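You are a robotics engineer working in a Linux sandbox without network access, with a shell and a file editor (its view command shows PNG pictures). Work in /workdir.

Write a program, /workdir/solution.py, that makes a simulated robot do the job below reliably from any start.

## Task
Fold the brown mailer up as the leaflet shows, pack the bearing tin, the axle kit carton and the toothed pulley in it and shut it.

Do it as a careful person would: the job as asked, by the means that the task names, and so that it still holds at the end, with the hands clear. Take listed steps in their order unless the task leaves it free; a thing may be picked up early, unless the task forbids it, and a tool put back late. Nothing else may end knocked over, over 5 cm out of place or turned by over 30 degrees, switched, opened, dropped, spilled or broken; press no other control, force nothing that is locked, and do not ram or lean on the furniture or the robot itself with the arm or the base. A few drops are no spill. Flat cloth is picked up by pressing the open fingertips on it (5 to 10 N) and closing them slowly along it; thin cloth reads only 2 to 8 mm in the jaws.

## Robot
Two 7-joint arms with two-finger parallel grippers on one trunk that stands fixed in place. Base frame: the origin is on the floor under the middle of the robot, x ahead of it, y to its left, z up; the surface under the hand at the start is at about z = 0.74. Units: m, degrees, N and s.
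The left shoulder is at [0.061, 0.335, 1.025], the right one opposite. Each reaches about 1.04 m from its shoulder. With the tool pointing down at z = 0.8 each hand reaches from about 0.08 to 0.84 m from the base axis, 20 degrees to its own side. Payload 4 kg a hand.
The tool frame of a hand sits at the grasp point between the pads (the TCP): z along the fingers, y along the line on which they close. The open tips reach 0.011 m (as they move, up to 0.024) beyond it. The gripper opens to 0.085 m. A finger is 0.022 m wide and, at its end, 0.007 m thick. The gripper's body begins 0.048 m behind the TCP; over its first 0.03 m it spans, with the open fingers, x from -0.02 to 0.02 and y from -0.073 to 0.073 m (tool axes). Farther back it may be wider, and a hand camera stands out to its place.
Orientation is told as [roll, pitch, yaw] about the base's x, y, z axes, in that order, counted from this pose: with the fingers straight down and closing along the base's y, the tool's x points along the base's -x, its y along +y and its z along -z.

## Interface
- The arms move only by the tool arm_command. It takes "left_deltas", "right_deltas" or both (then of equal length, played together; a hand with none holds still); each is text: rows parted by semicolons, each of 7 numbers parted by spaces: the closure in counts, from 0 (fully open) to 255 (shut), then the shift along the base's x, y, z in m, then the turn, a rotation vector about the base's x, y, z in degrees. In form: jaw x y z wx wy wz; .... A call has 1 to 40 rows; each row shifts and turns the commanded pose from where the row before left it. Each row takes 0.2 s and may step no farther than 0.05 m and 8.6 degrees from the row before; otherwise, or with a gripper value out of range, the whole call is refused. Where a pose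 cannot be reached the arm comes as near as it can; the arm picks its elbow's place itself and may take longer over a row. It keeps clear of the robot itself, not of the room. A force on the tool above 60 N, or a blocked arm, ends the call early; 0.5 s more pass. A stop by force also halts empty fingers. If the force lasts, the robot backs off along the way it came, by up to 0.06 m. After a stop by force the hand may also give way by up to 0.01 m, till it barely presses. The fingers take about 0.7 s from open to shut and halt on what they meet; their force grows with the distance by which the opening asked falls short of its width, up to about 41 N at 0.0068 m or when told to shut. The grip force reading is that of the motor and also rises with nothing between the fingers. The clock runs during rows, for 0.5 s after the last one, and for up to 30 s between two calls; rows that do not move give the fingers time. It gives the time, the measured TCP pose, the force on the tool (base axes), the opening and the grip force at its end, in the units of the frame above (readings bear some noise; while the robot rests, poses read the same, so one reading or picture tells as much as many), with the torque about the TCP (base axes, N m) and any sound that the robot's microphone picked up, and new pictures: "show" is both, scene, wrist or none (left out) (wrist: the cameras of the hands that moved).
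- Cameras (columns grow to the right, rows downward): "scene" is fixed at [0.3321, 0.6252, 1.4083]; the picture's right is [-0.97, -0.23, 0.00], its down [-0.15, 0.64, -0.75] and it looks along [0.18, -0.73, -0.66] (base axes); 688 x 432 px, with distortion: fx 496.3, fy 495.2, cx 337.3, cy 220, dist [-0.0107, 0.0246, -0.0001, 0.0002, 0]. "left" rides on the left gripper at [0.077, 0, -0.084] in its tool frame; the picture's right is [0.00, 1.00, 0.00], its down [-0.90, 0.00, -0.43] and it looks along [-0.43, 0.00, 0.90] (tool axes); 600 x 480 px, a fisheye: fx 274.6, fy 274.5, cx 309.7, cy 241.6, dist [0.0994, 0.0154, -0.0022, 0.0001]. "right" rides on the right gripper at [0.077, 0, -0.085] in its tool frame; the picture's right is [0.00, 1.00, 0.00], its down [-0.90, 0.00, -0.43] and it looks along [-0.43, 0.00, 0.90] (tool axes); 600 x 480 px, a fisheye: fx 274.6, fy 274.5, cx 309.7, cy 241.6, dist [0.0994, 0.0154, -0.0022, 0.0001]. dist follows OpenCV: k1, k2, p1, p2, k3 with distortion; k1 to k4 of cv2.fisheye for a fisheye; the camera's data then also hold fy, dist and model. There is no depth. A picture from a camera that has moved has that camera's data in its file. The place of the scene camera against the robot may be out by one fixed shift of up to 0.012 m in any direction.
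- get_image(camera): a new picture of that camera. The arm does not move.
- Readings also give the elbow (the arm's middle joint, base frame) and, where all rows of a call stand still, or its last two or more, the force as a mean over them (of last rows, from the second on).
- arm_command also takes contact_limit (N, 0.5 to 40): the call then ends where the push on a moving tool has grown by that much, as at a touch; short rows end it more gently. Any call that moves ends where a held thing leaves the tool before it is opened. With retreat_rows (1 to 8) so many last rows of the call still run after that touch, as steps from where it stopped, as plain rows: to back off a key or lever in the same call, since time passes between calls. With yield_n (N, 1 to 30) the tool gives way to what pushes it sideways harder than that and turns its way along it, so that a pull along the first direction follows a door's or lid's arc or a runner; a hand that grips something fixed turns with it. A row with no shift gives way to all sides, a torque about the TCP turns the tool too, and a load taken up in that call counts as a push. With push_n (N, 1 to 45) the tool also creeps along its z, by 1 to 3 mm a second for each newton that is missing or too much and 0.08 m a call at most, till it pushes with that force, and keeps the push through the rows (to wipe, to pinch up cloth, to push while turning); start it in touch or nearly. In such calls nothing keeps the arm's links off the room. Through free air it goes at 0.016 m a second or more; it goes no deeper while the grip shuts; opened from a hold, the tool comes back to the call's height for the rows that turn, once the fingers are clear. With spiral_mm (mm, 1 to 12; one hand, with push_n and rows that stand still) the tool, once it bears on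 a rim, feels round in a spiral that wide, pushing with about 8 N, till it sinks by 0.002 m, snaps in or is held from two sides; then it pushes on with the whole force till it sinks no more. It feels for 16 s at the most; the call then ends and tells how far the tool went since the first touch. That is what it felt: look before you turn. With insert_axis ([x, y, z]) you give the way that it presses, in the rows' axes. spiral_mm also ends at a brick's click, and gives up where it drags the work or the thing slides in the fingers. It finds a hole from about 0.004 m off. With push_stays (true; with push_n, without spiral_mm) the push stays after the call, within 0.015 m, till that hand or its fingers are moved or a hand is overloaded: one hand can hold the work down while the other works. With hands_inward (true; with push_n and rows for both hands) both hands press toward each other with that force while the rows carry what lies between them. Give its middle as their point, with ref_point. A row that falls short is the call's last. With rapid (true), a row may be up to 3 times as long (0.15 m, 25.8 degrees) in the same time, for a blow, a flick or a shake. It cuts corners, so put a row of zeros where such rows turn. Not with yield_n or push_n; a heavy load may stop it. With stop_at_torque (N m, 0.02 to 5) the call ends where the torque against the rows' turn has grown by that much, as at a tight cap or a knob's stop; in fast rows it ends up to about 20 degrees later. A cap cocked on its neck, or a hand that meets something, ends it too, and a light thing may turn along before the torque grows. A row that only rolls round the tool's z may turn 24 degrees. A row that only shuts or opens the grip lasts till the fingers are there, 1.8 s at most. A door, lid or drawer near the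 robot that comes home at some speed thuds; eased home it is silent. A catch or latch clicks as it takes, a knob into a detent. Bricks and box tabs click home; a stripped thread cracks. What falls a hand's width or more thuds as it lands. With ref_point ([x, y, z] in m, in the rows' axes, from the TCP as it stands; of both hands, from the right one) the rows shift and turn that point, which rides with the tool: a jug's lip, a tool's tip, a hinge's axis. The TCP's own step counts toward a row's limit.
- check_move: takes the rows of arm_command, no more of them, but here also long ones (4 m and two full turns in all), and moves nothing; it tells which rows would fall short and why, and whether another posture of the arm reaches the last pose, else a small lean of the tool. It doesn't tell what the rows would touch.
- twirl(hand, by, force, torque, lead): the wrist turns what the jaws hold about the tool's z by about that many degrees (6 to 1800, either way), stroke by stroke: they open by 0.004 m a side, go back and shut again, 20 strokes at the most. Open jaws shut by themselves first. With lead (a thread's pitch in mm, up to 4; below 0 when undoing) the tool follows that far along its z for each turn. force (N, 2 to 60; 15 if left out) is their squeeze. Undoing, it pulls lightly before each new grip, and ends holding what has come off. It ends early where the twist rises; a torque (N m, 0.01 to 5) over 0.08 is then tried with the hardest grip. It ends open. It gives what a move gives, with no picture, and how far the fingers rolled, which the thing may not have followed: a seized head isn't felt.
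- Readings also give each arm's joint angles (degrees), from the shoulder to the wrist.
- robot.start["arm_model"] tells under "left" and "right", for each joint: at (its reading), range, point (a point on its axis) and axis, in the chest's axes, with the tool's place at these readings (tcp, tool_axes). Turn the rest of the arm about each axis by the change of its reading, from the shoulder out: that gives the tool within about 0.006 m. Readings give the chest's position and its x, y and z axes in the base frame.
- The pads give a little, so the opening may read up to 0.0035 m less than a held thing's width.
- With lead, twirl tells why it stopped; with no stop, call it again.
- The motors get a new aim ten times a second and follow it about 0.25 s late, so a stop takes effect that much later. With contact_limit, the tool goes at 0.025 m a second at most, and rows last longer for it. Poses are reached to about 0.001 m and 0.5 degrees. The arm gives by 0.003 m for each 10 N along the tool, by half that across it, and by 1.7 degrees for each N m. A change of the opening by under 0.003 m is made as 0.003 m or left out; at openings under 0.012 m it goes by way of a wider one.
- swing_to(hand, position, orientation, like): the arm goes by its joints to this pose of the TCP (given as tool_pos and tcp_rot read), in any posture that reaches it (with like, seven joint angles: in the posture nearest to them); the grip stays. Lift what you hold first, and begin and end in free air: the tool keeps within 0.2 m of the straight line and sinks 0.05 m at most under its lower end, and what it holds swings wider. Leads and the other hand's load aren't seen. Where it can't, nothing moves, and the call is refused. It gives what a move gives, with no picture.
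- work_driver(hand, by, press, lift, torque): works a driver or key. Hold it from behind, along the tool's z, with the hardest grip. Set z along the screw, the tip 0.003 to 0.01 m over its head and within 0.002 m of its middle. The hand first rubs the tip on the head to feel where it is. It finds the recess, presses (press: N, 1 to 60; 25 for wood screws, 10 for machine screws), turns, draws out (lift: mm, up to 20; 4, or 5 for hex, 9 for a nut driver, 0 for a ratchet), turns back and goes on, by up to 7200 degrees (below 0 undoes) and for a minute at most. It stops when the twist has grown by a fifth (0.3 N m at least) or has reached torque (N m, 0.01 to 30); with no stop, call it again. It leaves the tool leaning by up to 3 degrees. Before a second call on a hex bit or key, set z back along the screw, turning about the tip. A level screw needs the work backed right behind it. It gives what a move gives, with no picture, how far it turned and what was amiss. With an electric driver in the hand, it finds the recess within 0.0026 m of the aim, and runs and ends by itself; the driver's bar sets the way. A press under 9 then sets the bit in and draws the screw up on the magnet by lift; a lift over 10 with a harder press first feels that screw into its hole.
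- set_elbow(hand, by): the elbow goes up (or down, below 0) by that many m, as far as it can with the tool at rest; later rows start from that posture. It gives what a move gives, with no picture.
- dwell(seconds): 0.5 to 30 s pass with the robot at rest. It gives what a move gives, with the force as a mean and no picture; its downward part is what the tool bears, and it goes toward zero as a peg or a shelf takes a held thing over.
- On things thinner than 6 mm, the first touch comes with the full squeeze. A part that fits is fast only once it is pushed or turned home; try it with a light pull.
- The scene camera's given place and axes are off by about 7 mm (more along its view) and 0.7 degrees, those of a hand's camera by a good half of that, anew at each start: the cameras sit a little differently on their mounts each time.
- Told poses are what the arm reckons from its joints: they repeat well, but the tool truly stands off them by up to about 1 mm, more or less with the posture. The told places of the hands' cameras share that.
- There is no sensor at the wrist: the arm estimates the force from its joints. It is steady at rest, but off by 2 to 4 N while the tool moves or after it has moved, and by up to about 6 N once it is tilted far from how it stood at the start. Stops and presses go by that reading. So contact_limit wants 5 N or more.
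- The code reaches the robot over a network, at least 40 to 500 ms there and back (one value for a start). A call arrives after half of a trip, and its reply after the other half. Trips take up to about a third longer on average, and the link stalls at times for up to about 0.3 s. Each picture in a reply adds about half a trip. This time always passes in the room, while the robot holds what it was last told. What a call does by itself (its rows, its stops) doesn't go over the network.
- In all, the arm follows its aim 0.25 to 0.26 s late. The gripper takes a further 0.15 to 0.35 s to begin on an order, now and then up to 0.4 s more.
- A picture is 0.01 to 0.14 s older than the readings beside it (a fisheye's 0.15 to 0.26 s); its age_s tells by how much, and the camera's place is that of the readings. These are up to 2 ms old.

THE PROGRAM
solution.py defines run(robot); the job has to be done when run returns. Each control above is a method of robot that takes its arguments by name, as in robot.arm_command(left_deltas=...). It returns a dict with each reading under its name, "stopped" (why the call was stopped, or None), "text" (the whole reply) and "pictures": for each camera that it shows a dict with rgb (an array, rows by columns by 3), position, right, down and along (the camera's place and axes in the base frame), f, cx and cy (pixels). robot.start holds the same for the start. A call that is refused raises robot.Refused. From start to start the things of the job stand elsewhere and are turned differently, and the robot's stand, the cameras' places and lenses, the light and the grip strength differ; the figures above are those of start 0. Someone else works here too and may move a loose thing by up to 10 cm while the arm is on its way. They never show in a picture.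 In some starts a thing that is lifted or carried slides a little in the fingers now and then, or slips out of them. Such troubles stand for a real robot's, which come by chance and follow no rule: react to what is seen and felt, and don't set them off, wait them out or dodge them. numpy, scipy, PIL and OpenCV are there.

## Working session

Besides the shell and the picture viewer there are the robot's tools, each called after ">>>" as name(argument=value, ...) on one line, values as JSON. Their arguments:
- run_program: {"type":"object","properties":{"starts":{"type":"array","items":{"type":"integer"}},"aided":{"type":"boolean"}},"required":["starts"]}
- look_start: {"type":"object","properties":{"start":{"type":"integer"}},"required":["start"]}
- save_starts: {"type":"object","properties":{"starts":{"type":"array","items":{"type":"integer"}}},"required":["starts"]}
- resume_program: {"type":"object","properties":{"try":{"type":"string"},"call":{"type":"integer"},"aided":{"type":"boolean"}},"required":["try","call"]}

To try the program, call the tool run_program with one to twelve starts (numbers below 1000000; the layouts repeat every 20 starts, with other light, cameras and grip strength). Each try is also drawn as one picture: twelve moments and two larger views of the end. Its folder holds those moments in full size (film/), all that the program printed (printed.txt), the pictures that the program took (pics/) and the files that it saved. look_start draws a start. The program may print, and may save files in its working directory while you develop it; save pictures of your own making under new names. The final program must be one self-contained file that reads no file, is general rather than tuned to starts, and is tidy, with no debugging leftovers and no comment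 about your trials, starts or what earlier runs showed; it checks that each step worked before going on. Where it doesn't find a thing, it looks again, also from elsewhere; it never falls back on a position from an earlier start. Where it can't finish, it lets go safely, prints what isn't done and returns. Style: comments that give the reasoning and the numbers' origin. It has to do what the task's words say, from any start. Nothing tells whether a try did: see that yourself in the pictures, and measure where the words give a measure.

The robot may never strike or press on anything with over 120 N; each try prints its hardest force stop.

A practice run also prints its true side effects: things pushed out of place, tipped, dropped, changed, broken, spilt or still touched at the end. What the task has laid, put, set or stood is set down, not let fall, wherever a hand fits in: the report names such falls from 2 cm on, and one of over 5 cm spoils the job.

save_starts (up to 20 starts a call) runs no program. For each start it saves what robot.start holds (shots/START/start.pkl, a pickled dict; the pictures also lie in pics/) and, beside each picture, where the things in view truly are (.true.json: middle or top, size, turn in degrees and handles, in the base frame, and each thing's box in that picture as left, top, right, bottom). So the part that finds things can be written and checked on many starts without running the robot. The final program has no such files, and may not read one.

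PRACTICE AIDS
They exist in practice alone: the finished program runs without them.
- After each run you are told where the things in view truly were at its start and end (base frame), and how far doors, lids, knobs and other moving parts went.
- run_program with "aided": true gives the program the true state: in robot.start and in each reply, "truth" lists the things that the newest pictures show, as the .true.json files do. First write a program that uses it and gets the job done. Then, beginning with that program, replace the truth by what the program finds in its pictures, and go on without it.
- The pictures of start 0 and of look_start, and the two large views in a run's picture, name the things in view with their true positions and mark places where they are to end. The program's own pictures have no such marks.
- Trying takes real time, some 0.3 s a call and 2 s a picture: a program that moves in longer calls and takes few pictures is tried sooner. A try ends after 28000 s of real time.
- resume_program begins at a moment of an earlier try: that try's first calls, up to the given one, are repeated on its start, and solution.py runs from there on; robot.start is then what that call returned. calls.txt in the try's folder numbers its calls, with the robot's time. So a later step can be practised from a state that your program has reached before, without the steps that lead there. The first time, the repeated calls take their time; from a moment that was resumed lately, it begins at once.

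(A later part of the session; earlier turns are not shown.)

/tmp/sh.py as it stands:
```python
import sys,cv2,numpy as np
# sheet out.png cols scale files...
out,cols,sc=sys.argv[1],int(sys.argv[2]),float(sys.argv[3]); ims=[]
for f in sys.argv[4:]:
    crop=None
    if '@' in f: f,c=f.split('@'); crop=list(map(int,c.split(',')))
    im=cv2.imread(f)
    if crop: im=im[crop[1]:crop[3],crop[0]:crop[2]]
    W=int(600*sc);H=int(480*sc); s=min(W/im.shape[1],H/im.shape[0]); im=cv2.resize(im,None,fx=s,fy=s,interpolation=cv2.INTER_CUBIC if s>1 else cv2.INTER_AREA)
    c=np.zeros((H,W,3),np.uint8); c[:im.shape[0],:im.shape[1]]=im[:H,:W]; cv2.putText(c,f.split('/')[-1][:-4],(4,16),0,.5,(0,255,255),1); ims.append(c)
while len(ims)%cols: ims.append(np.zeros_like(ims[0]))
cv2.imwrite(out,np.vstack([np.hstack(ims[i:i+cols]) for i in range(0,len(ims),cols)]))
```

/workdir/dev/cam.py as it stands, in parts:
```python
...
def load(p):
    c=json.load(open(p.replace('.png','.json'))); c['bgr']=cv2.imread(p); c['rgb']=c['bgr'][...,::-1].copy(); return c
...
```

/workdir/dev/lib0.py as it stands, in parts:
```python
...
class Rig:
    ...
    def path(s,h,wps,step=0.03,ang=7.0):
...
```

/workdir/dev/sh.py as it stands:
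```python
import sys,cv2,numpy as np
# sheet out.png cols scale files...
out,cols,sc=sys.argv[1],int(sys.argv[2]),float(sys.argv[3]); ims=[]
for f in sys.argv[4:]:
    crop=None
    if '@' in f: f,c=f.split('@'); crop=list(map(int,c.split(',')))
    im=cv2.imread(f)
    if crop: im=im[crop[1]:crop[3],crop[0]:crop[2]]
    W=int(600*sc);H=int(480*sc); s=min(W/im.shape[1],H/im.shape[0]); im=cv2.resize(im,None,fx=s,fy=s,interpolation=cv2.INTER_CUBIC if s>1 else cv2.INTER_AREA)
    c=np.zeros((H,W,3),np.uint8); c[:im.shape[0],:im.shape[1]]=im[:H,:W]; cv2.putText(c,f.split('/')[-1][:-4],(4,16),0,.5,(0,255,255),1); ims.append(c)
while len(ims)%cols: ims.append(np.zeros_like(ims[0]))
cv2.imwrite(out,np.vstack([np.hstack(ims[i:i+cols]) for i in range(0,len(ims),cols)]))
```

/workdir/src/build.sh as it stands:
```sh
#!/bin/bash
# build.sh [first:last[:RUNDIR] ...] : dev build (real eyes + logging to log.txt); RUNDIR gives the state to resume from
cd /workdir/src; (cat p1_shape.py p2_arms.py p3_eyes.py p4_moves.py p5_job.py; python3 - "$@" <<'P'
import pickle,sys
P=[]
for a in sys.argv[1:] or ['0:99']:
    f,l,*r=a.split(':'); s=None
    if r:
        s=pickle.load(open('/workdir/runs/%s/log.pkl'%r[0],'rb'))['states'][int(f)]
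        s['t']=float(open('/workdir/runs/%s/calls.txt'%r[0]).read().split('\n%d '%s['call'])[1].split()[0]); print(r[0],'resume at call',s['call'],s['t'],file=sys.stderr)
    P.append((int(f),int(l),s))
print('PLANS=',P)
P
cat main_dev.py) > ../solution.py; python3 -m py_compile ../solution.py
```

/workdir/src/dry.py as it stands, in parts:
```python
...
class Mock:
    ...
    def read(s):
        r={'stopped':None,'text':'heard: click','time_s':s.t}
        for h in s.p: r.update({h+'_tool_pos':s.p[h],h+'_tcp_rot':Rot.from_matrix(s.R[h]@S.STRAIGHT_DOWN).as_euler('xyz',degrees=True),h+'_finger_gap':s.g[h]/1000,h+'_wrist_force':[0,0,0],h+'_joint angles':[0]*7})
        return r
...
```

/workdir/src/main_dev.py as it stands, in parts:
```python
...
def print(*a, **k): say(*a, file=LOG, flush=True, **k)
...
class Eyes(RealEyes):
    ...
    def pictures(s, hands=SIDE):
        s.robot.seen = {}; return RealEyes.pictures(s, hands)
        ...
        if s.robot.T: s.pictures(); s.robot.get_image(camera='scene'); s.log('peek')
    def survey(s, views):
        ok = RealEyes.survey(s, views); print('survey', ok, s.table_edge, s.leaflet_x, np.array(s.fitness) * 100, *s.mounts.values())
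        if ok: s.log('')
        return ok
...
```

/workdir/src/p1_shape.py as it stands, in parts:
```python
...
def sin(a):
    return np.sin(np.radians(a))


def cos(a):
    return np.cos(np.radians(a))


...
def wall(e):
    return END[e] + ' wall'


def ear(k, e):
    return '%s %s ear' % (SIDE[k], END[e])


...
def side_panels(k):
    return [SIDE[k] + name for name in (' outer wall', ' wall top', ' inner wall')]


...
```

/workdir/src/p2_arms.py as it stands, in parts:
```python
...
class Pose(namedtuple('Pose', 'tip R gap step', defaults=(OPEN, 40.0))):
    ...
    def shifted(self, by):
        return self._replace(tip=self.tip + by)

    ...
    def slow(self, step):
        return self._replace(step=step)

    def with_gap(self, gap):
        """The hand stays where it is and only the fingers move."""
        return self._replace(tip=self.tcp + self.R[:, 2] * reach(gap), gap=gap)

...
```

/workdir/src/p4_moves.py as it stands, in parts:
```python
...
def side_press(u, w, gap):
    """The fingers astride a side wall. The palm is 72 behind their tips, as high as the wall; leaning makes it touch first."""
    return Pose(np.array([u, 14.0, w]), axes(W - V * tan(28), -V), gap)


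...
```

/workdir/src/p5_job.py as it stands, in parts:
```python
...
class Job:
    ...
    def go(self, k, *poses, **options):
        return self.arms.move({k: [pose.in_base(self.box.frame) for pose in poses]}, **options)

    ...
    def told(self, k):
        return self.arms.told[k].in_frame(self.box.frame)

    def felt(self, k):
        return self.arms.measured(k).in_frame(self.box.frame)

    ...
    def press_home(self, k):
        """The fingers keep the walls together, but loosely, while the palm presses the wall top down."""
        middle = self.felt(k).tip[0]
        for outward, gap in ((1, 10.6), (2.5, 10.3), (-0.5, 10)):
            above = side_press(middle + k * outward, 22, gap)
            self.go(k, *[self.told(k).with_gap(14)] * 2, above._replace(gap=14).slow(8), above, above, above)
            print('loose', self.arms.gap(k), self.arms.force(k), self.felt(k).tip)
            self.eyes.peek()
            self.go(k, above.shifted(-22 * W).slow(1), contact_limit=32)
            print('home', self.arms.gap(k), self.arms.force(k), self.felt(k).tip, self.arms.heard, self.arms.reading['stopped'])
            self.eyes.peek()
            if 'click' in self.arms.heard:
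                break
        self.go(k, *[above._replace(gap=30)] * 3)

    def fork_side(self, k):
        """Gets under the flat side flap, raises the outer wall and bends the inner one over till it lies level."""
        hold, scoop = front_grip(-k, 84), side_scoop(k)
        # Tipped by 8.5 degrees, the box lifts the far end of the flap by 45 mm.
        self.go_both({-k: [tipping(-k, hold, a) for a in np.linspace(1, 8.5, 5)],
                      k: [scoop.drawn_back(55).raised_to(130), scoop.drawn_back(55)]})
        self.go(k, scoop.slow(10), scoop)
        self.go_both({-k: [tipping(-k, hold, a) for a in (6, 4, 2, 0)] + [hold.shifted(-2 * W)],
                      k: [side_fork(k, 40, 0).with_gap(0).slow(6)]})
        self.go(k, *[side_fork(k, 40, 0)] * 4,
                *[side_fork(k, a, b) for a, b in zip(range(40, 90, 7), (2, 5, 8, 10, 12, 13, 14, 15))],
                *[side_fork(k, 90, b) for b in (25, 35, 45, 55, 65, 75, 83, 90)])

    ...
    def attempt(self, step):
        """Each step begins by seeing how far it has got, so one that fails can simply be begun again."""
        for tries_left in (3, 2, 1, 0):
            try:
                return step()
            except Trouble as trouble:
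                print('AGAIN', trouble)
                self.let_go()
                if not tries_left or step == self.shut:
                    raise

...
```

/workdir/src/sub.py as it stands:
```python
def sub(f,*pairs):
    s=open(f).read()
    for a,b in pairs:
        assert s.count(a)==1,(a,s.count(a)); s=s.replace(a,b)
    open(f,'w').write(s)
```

>>> resume_program(try="030_start19", call=161, aided=true)

```text
start 19: the program ran to its end; ended at 632 s after 111 calls; force stops 1, the hardest at 65 N; side effects: spares mailer left side is still touched; spares mailer left inner is still touched; picture: runs/035_start19/film.png
truly, at the start (base frame, m): brown mailer middle [0.47, -0.15, 0.741], turned 42.0 degrees; bearing tin middle [0.448, 0.204, 0.748], turned -69.0 degrees; brown mailer inside top [0.467, -0.147, 0.743], turned 42.0 degrees; axle kit carton middle [0.411, -0.405, 0.748], turned -150.0 degrees; toothed pulley middle [0.521, -0.416, 0.748], turned -103.0 degrees; brown mailer lid middle [0.35, -0.015, 0.741], turned to -0.0 degrees (shut 90.0, open 0.0); brown mailer right lid wing middle [0.427, 0.053, 0.741], turned to 0.0 degrees (shut 90.0, open 0.0); brown mailer tuck flap middle [0.293, 0.049, 0.741], turned to -0.0 degrees (shut 90.0, open 0.0); brown mailer back wall middle [0.409, -0.081, 0.741], turned to -0.0 degrees (shut 90.0, open 0.0); brown mailer right back ear middle [0.493, -0.009, 0.741], turned to 0.0 degrees (shut 90.0, open 0.0); brown mailer left lid wing middle [0.273, -0.083, 0.741], turned to 0.0 degrees (shut 90.0, open 0.0); brown mailer left back ear middle [0.328, -0.156, 0.741], turned to 0.0 degrees (shut 90.0, open 0.0); brown mailer right outer wall middle [0.562, -0.068, 0.741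], turned to -0.0 degrees (shut 90.0, open 0.0); brown mailer right wall top middle [0.59, -0.043, 0.741], turned to 0.0 degrees (shut 90.0, open 0.0); brown mailer left front ear middle [0.447, -0.29, 0.741], turned to -0.0 degrees (shut 90.0, open 0.0); brown mailer right inner wall middle [0.618, -0.018, 0.741], turned to 0.0 degrees (shut 90.0, open 0.0)
truly, at the end (base frame, m): brown mailer middle [0.483, -0.016, 0.741], turned -96.0 degrees; bearing tin middle [0.44, 0.339, 0.748], turned -69.0 degrees; brown mailer inside top [0.487, -0.016, 0.743], turned -96.0 degrees; axle kit carton middle [0.411, -0.405, 0.748], turned -150.0 degrees; toothed pulley middle [0.521, -0.416, 0.748], turned -103.0 degrees; brown mailer left wall top middle [0.492, 0.073, 0.814], turned to -7.6 degrees (shut 90.0, open 0.0); brown mailer left inner wall middle [0.489, 0.043, 0.802], turned to 124.9 degrees (shut 90.0, open 0.0); brown mailer left front ear middle [0.457, 0.061, 0.775], turned to 116.1 degrees (shut 90.0, open 0.0); brown mailer left outer wall middle [0.492, 0.072, 0.776], turned to 90.1 degrees (shut 90.0, open 0.0); brown mailer front wall middle [0.427, -0.01, 0.776], turned to 89.9 degrees (shut 90.0, open 0.0); brown mailer left back ear middle [0.526, 0.065, 0.777], turned to 90.0 degrees (shut 90.0, open 0.0); brown mailer right wall top middle [0.474, -0.1, 0.811], turned to 79.4 degrees (shut 90.0, open 0.0); brown mailer right inner wall middle [0.474, -0.096, 0.778], turned to 99.9 degrees (shut 90.0, open 0.0); brown mailer left lid wing middle [0.538, 0.069, 0.867], turned to 59.6 degrees (shut 90.0, open 0.0); brown mailer right outer wall middle [0.474, -0.104, 0.776], turned to 89.7 degrees (shut 90.0, open 0.0); brown mailer right back ear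 middle [0.508, -0.104, 0.777], turned to 89.5 degrees (shut 90.0, open 0.0)
truly, parts that move: brown mailer lid turns from 90 (shut) to 0 (open) degrees: -0 at the start, -0.1 to 0.6 on the way, 0.6 at the end; brown mailer right lid wing turns from 90 (shut) to 0 (open) degrees: 0 at the start, 0 to 0.2 on the way, 0.2 at the end; brown mailer tuck flap turns from 90 (shut) to 0 (open) degrees: -0 at the start, -0 to -0 on the way, -0 at the end; brown mailer back wall turns from 90 (shut) to 0 (open) degrees: -0 at the start, -0 to 88.7 on the way, 88.7 at the end; brown mailer right back ear turns from 90 (shut) to 0 (open) degrees: 0 at the start, 0 to 97 on the way, 89.5 at the end; brown mailer left lid wing turns from 90 (shut) to 0 (open) degrees: 0 at the start, 0 to 79.1 on the way, 59.6 at the end; brown mailer left back ear turns from 90 (shut) to 0 (open) degrees: 0 at the start, 0 to 98.1 on the way, 90 at the end; brown mailer right outer wall turns from 90 (shut) to 0 (open) degrees: -0 at the start, -0 to 90.8 on the way, 89.7 at the end
TROUBLE in roll the left side wall in a move ended early: out of reach
```

```bash
cd /workdir; cut -c1-230 runs/035_start19/log.txt
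```

```text
== 6 roll the right side wall in t=433 call=161
#167 get_ready<roll_side 0% (475 -1 -91) err -0.7 -0.6 0.2 BW=85 FW=70 RBE=94/93 RFE=95/98 LBE=96 LFE=95/99
#170 take_front_wall<roll_side 1% (476 0 -91) err -0.3 0.4 -0.1 FW=70/70 LBE=96/98
pinch 9.2
loose 10.5 [-1.5 -1.4  0.2] [85.1 12.9 23.4]
#188 press_home<roll_side peek (476 0 -91) err -0.3 0.4 0.9 BW=85/82 FW=90/90 RBE=90/90 RFE=90/90 ROW=90/90 RWT=90/67 RIW=90/112
home 10.9 [-7.7 -4.2 29.4] [84.8 13.1 14.2]  None
#192 press_home<roll_side peek (476 0 -91) err -0.3 0.4 -0.1 RWT=90/70 RIW=90/109
loose 10.9 [-0.8 -2.4  0.4] [86.6 12.5 22.8]
#196 press_home<roll_side peek (476 0 -91) err -0.3 0.4 0.9 RIW=90/112
home 10.9 [-8.1 -3.2 26.6] [85.  12.9 12.7]  click, click None
#200 press_home<roll_side peek (476 0 -91) err -0.3 0.4 0.9 RWT=90/83 RIW=90/98
#206 roll_side 0% (476 0 -91) err -0.4 0.0 0.6 BW=88
== 7 roll the left side wall in t=520 call=206
#208 get_ready<roll_side 0% (476 0 -91) err -0.4 0.1 0.5 
#211 take_front_wall<roll_side 0% (476 -1 -91) err 0.4 -0.7 0.8 BW=88/88
pinch 9.2
loose 11.2 [0.4 2.1 0.9] [-85.1  15.2  22.1]
#229 press_home<roll_side peek (476 -1 -91) err 0.4 -0.7 -0.2 TILT1 RWT=90/80 LBE=90/90 LFE=90/90 LOW=90/90 LWT=90/69 LIW=90/110
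home 11.2 [-3.3  4.6 30.6] [-84.3  15.9  13.9]  None
#233 press_home<roll_side peek (476 -1 -91) err 0.4 0.3 -0.2 
loose 10.5 [-0.4  1.9  0.8] [-85.8  14.4  21.8]
#237 press_home<roll_side peek (476 -1 -91) err 0.4 -0.7 -0.2 
home 10.9 [-2.9  3.3 29.7] [-85.7  15.5  14.2]  None
#241 press_home<roll_side peek (476 -1 -91) err 0.4 -1.7 -0.2 
loose 10.5 [0.7 3.8 0.8] [-84.1  15.5  21.3]
#245 press_home<roll_side peek (476 -1 -91) err -0.6 0.3 0.8 
home 10.5 [-4.2  7.8 30. ] [-83.8  16.3  14.6]  None
#249 press_home<roll_side peek (476 -1 -91) err -0.6 0.3 0.8 
#255 roll_side 0% (476 -1 -91) err -1.4 0.5 -0.2 
AGAIN the tabs of the left side wall did not click home
#259 get_ready<roll_side 0% (476 -1 -91) err -1.3 0.0 -0.1 lid=3
#262 take_front_wall<roll_side 0% (476 -1 -91) err -0.7 -0.5 -0.0 
  #268 STOP pinch_side<roll_side time_s: 629.2; left_tool_pos: [0.4724, 0.0578, 0.8165]; left_tcp_rot: [-6.0, -3.8, -0.6]; left_wrist_force: [-3.2, 5.7, 8.2]; left_ft_torque: [-1.01, 0.13, 0.23]; left_finger_gap: 0.0469; left_gras
AGAIN a move ended early: stopped in row 2 (left hand): the force on the tool passed its limit at 65 N (the readings are from after the stop); the commanded pose is now the measured one
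  #269 STOP let_go time_s: 631.7; left_tool_pos: [0.473, 0.057, 0.8163]; left_tcp_rot: [-5.6, -3.7, -0.9]; left_wrist_force: [1.6, 2.7, 8.7]; left_mean force: [0.8, 3.27, 8.76]; left_ft_torque: [-0.42, 0.54, -0.15]; left_finger_ga
TROUBLE a move ended early: out of reach [[5.1, 45.6, -42.5, 100.2, 40.2, 43.4, 115.0], [42.9, 33.6, 16.9, 116.9, -50.6, 26.9, -79.4]] 
```

```bash
cd /workdir; P=runs/035_start19/pics; ls $P | grep png | tr '\n' ' '; python3 - <<'E'
import json,glob
f=sorted(glob.glob('/workdir/shots/19/pics/000_scene.true.json'))[0]
for t in json.load(open(f))['things']:
    if 'right' in t['name'] and ('inner' in t['name'] or 'top' in t['name'] or 'outer' in t['name']) or t['name']=='brown mailer': print({k:v for k,v in t.items() if k!='box'})
E
```

```text
204_right.png 205_left.png 208_right.png 209_left.png 226_right.png 227_left.png 228_scene.png 230_right.png 231_left.png 232_scene.png 234_right.png 235_left.png 236_scene.png 238_right.png 239_left.png 240_scene.png 245_right.png 246_left.png 247_right.png 248_left.png 250_right.png 251_left.png 269_right.png 270_left.png 271_scene.png 273_right.png 274_left.png 275_scene.png 277_right.png 278_left.png 279_scene.png 281_right.png 282_left.png 283_scene.png 285_right.png 286_left.png 287_scene.png 289_right.png 290_left.png 291_scene.png 296_right.png 297_left.png 298_right.png 299_left.png 300_right.png 301_left.png 303_right.png 304_left.png 313_right.png 314_left.png 315_scene.png {'name': 'brown mailer', 'centre': [0.47, -0.15, 0.741], 'size': [0.176, 0.113, 0.003], 'yaw': 42.0, 'tilt': 0, 'foot_top_z': [0.74, 0.743]}
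{'name': 'brown mailer right outer wall', 'centre': [0.562, -0.068, 0.741], 'moves': 'turns', 'axis': [0.66, -0.75, 0.0], 'pivot': [0.536, -0.091, 0.741], 'now': -0.0, 'shut_open': [90.0, 0.0]}
{'name': 'brown mailer right wall top', 'centre': [0.59, -0.043, 0.741], 'moves': 'turns', 'axis': [0.66, -0.75, 0.0], 'pivot': [0.587, -0.045, 0.741], 'now': 0.0, 'shut_open': [90.0, 0.0]}
{'name': 'brown mailer right inner wall', 'centre': [0.618, -0.018, 0.741], 'handles': [[0.638, 0.0, 0.741]], 'moves': 'turns', 'axis': [0.66, -0.75, 0.0], 'pivot': [0.593, -0.04, 0.741], 'now': 0.0, 'shut_open': [90.0, 0.0]}
```

```bash
cd /workdir; P=runs/035_start19/pics; python3 dev/sh.py /tmp/a.png 3 0.9 $P/273_right.png@150,200,470,480 $P/274_left.png@180,100,460,420 $P/296_right.png@200,40,420,220 $P/297_left.png $P/313_right.png $P/315_scene.png@200,0,688,400
```

```text
(no output)
```

View /tmp/a.png

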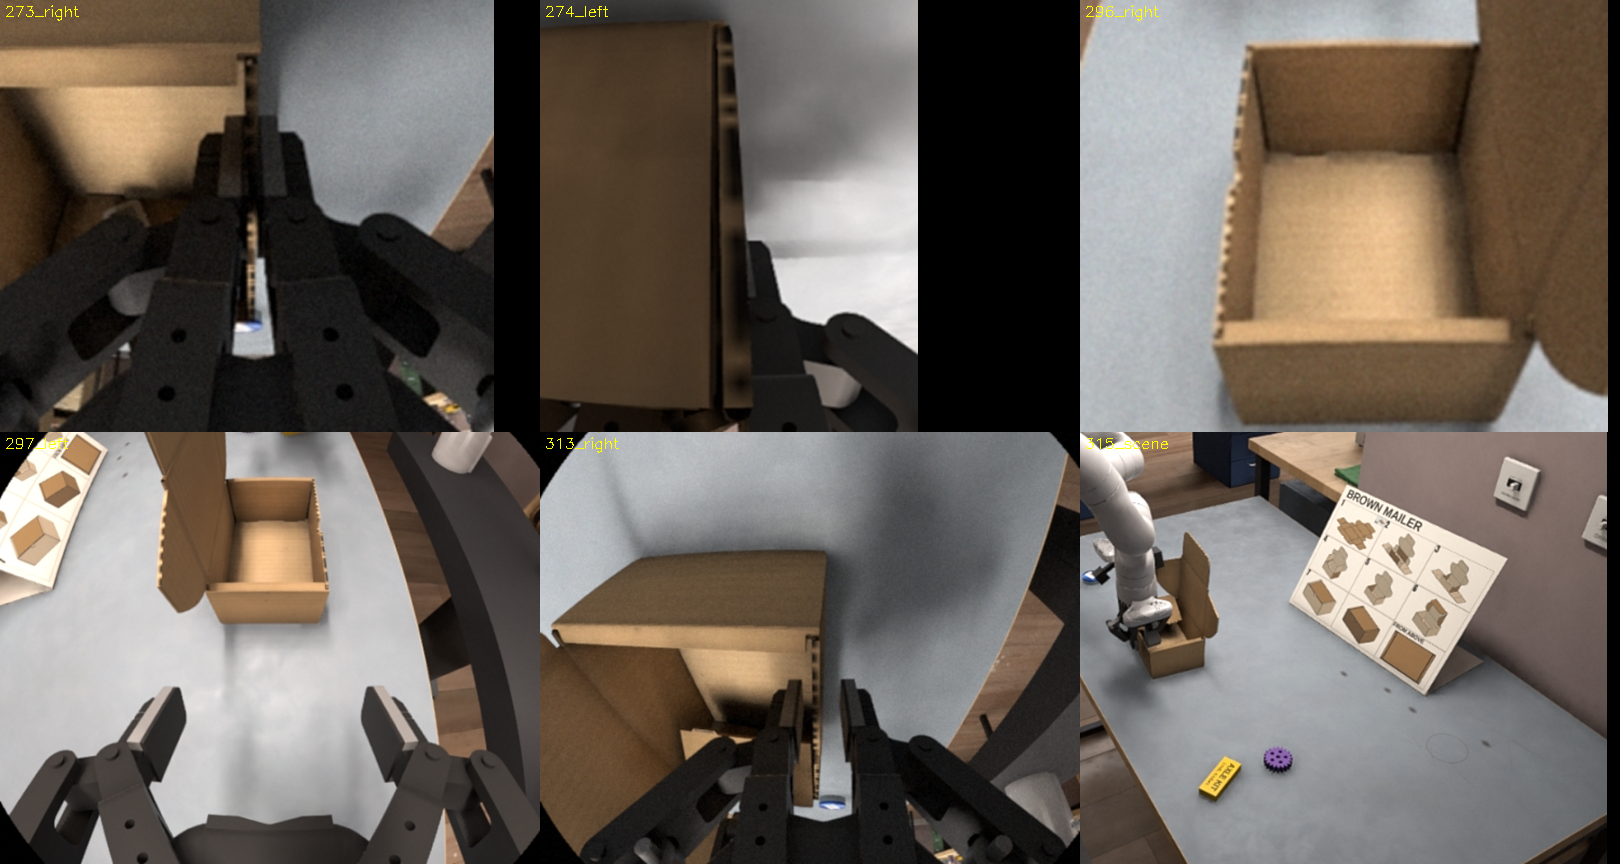

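```bash
cd /workdir/src; cat > /tmp/e3.py <<'E'
import sys; sys.path.insert(0,'/workdir/src')
from sub import sub
s=open('/workdir/src/p5_job.py').read()
a=s.index("        middle = self.felt(k).tip[0]"); b=s.index("    def fork_side(self, k):")
s=s[:a]+"""        middle = self.felt(k).tip[0]
        self.eyes.tab(k, 'pinched')
        for outward, gap, force in ((4, 11, 32), (7, 11, 40), (0, 12, 40), (-3, 13, 40)):
            above = side_press(middle + k * outward, 22, gap)
            self.go(k, *[self.told(k).with_gap(gap + 0.5)] * 2, above.slow(8), above)
            print('loose', self.arms.gap(k), self.arms.force(k), self.felt(k).tip)
            self.eyes.tab(k, 'loose')
            self.go(k, above.shifted(-24 * W).slow(1), contact_limit=force)
            print('home', self.arms.gap(k), self.arms.force(k), self.felt(k).tip, self.arms.heard, self.arms.reading['stopped'])
            self.eyes.tab(k, 'pressed')
            if 'click' in self.arms.heard:
                break
        self.go(k, *[above._replace(gap=30, tip=above.tip - k * outward * U)] * 3)
        self.eyes.tab(k, 'open')

"""+s[b:]
s=s.replace("                if not tries_left or step == self.shut:","                if not tries_left or step == self.shut or 'tabs' in str(trouble):")
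open('/workdir/src/p5_job.py','w').write(s)
sub('/workdir/src/main_dev.py',("    def survey(s, views):","""    def tab(s, k, what):
        s.pictures(); S = s.robot.T
        if not S: return
        o, t, i = [S[n]['now'] for n in side_panels(k)]
        print('   TAB %s %.1f %.1f %.1f u=%.2f w=%.2f' % (what, o, t, i, 88.3 + 69 * cos(o) + 6.7 * cos(o + t) + 69.3 * cos(o + t + i), 1.5 + 69 * sin(o) + 6.7 * sin(o + t) + 69.3 * sin(o + t + i)),
              [n[-9:] for n in side_panels(k) if n not in s.robot.seen], [S[n]['now'] for n in (ear(k, 1), ear(k, -1), wall(1), wall(-1))])
    def survey(s, views):"""))
E
python3 /tmp/e3.py; ./build.sh 6:11:030_start19
```

```text
030_start19 resume at call 161 433.0
```

>>> resume_program(try="030_start19", call=161, aided=true)

```text
start 19: the program ran to its end; ended at 782 s after 179 calls; force stops 0; side effects: none; picture: runs/036_start19/film.png
truly, at the start (base frame, m): brown mailer middle [0.47, -0.15, 0.741], turned 42.0 degrees; bearing tin middle [0.448, 0.204, 0.748], turned -69.0 degrees; brown mailer inside top [0.467, -0.147, 0.743], turned 42.0 degrees; axle kit carton middle [0.411, -0.405, 0.748], turned -150.0 degrees; toothed pulley middle [0.521, -0.416, 0.748], turned -103.0 degrees; brown mailer lid middle [0.35, -0.015, 0.741], turned to -0.0 degrees (shut 90.0, open 0.0); brown mailer right lid wing middle [0.427, 0.053, 0.741], turned to 0.0 degrees (shut 90.0, open 0.0); brown mailer tuck flap middle [0.293, 0.049, 0.741], turned to -0.0 degrees (shut 90.0, open 0.0); brown mailer back wall middle [0.409, -0.081, 0.741], turned to -0.0 degrees (shut 90.0, open 0.0); brown mailer right back ear middle [0.493, -0.009, 0.741], turned to 0.0 degrees (shut 90.0, open 0.0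); brown mailer left lid wing middle [0.273, -0.083, 0.741], turned to 0.0 degrees (shut 90.0, open 0.0); brown mailer left back ear middle [0.328, -0.156, 0.741], turned to 0.0 degrees (shut 90.0, open 0.0); brown mailer right outer wall middle [0.562, -0.068, 0.741], turned to -0.0 degrees (shut 90.0, open 0.0); brown mailer right wall top middle [0.59, -0.043, 0.741], turned to 0.0 degrees (shut 90.0, open 0.0); brown mailer left front ear middle [0.447, -0.29, 0.741], turned to -0.0 degrees (shut 90.0, open 0.0); brown mailer right inner wall middle [0.618, -0.018, 0.741], turned to 0.0 degrees (shut 90.0, open 0.0)
truly, at the end (base frame, m): brown mailer middle [0.481, 0.008, 0.741], turned -90.0 degrees; toothed pulley middle [0.458, 0.028, 0.751], turned -16.0 degrees; brown mailer left wall top middle [0.481, 0.093, 0.81], turned to 90.7 degrees (shut 90.0, open 0.0); brown mailer left lid wing middle [0.478, 0.079, 0.826], turned to 103.2 degrees (shut 90.0, open 0.0); brown mailer right wall top middle [0.482, -0.078, 0.811], turned to 81.1 degrees (shut 90.0, open 0.0); brown mailer right lid wing middle [0.479, -0.067, 0.826], turned to 94.9 degrees (shut 90.0, open 0.0); brown mailer left outer wall middle [0.481, 0.096, 0.776], turned to 89.6 degrees (shut 90.0, open 0.0); brown mailer right outer wall middle [0.482, -0.081, 0.776], turned to 89.7 degrees (shut 90.0, open 0.0); brown mailer tuck flap middle [0.421, 0.007, 0.88], turned to 39.9 degrees (shut 90.0, open 0.0); brown mailer lid middle [0.494, 0.008, 0.845], turned to 49.5 degrees (shut 90.0, open 0.0); brown mailer front wall middle [0.425, 0.007, 0.776], turned to 90.1 degrees (shut 90.0, open 0.0); brown mailer back wall middle [0.537, 0.008, 0.776], turned to 91.1 degrees (shut 90.0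, open 0.0)
truly, parts that move: brown mailer lid turns from 90 (shut) to 0 (open) degrees: -0 at the start, -1 to 86.6 on the way, 49.5 at the end; brown mailer right lid wing turns from 90 (shut) to 0 (open) degrees: 0 at the start, 0 to 161.4 on the way, 94.9 at the end; brown mailer tuck flap turns from 90 (shut) to 0 (open) degrees: -0 at the start, -0 to 96.1 on the way, 39.9 at the end; brown mailer back wall turns from 90 (shut) to 0 (open) degrees: -0 at the start, -0 to 91.1 on the way, 91.1 at the end; brown mailer right back ear turns from 90 (shut) to 0 (open) degrees: 0 at the start, 0 to 97.9 on the way, 89.5 at the end; brown mailer left lid wing turns from 90 (shut) to 0 (open) degrees: 0 at the start, -0.1 to 172 on the way, 103.2 at the end; brown mailer left back ear turns from 90 (shut) to 0 (open) degrees: 0 at the start, 0 to 98.1 on the way, 89.7 at the end; brown mailer right outer wall turns from 90 (shut) to 0 (open) degrees: -0 at the start, -0 to 91.1 on the way, 89.7 at the end
TROUBLE in shut the lid the mailer does not look as it should
```

```bash
cd /workdir; cut -c1-230 runs/036_start19/log.txt
```

```text
== 6 roll the right side wall in t=433 call=161
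#167 get_ready<roll_side 0% (475 -1 -91) err -0.7 -0.6 0.2 BW=85 FW=70 RBE=94/93 RFE=95/98 LBE=96 LFE=95/99
#170 take_front_wall<roll_side 1% (476 0 -91) err -0.2 0.3 -0.2 FW=70/70 LBE=96/98
pinch 9.2
   TAB pinched 90.0 68.7 111.4 u=82.18 w=3.63 [] [89.6, 89.6, 82.2, 89.8]
loose 11.2 [-2.3 -0.9  1.2] [86.8 13.2 24.2]
   TAB loose 90.0 67.4 111.9 u=81.27 w=3.78 [] [89.7, 89.6, 82.1, 89.8]
home 11.2 [-5.8 -2.3 26.5] [85.2 13.3 12.6]  click, click None
   TAB pressed 90.3 83.7 96.6 u=82.00 w=1.90 [] [89.9, 89.9, 83.3, 89.6]
   TAB open 89.6 83.4 96.0 u=80.92 w=2.03 [] [89.5, 89.9, 88.0, 89.8]
#200 roll_side 0% (475 1 -91) err -0.7 0.0 -0.3 BW=88 FW=90 RBE=90/90 RFE=90/90 ROW=90/90 RWT=90/83 RIW=90/96
== 7 roll the left side wall in t=512 call=200
#202 get_ready<roll_side 0% (475 1 -91) err -0.6 -0.0 -0.3 
#205 take_front_wall<roll_side 0% (476 1 -91) err -0.3 -0.5 -0.2 BW=88/88 FW=90/90
pinch 9.5
   TAB pinched 90.0 71.1 109.0 u=82.08 w=3.37 [] [89.6, 89.6, 88.5, 90.8]
loose 11.6 [ 1.   0.7 -0.9] [-87.1  14.3  23.4]
   TAB loose 89.7 80.6 99.1 u=81.33 w=2.33 [] [89.6, 89.5, 88.5, 90.5]
home 11.2 [-3.   4.9 30.1] [-85.6  14.1  11.7]  click, click None
   TAB pressed 90.4 92.2 88.2 u=82.09 w=0.90 [] [90.0, 90.0, 89.4, 89.8]
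   TAB open 89.6 91.0 88.4 u=80.87 w=1.14 [] [89.9, 89.9, 89.4, 89.9]
#235 roll_side 0% (476 0 -91) err -0.4 0.2 -0.3 LBE=90 LFE=90/90 LOW=90/90 LWT=90/91 LIW=90/88
== 8 pack the bearing tin t=576 call=235
#237 get_ready<pack 0% (476 0 -91) err -0.4 0.3 -0.3 
#239 still_there<pick bear (439 341 84) true (440 339 -69)
#244 put_in<pack 0% (476 1 -92) err 0.3 1.0 -0.7 LBE=90/90
#249 pack 0% (476 0 -91) err -0.5 0.2 -0.3 
#252 lies_inside<pack bear (506 26 35) true (505 28 -154)
bearing tin lies at -26.5 30.1
== 9 pack the axle kit carton t=611 call=252
#254 get_ready<pack 0% (475 1 -91) err -0.5 0.6 -0.3 
#256 still_there<pick axle (412 -404 30) true (411 -405 -150)
  #260 STOP put_in<pack stopped in row 17 (right hand): the held thing left the tool; the comm
#264 pack 0% (476 0 -91) err -0.4 0.2 -0.2 
#264 pack axle (434 -270 124) true (434 -269 -56)
#269 search<pack axle (434 -270 124) true (434 -269 -56)
#271 still_there<pick axle (433 -267 124) true (434 -269 -56)
#276 put_in<pack 0% (475 -0 -91) err -0.8 -0.1 -0.4 
#281 pack 0% (475 0 -91) err -0.6 0.4 -0.3 
#284 lies_inside<pack axle (479 -40 179) true (480 -40 -2)
axle kit carton lies at 40.2 4.9
== 10 pack the toothed pulley t=663 call=284
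#286 get_ready<pack 0% (476 0 -91) err -0.4 0.5 -0.3 
#288 still_there<pick toot (521 -415 -86) true (521 -416 -103)
#293 put_in<pack 0% (475 0 -91) err -0.7 0.1 -0.4 
#298 pack 0% (476 1 -91) err -0.5 0.6 -0.4 
#301 lies_inside<pack toot (458 18 61) true (458 21 -18)
toothed pulley lies at -17.2 -18.1
== 11 shut the lid t=694 call=301
#303 get_ready<shut 0% (476 0 -91) err -0.4 0.4 -0.3 
#305 shut 0% (475 0 -91) err -0.8 0.1 -0.5 
#307 shut 0% (475 -0 -91) err -0.6 -0.3 -0.3 
wing gap 6.8
#314 shut peek (475 -0 -91) err -1.6 -3.3 -0.3 LLW=180/172
#322 shut peek (475 -0 -91) err -2.6 -2.3 -1.3 RLW=95/95
#329 close_lid<shut peek (475 -0 -91) err -5.6 -4.3 -3.3 BW=89/91 lid=68/65 TF=107/49
lid [  9.5 -36.6  77.1] [-0.2 -2.1  9.1]  click, click
#337 close_lid<shut LOST 19% (475 -0 -91) err -5.6 -8.3 -1.3 lid=90/50 TF=90/40 LLW=95/103
AGAIN the mailer does not look as it should
TROUBLE the mailer does not look as it should [[-49.8, 51.6, -59.8, 107.9, -3.1, 42.4, 95.6], [-52.4, 52.6, -63.0, 111.2, 0.2, 38.7, 90.8]] 
```

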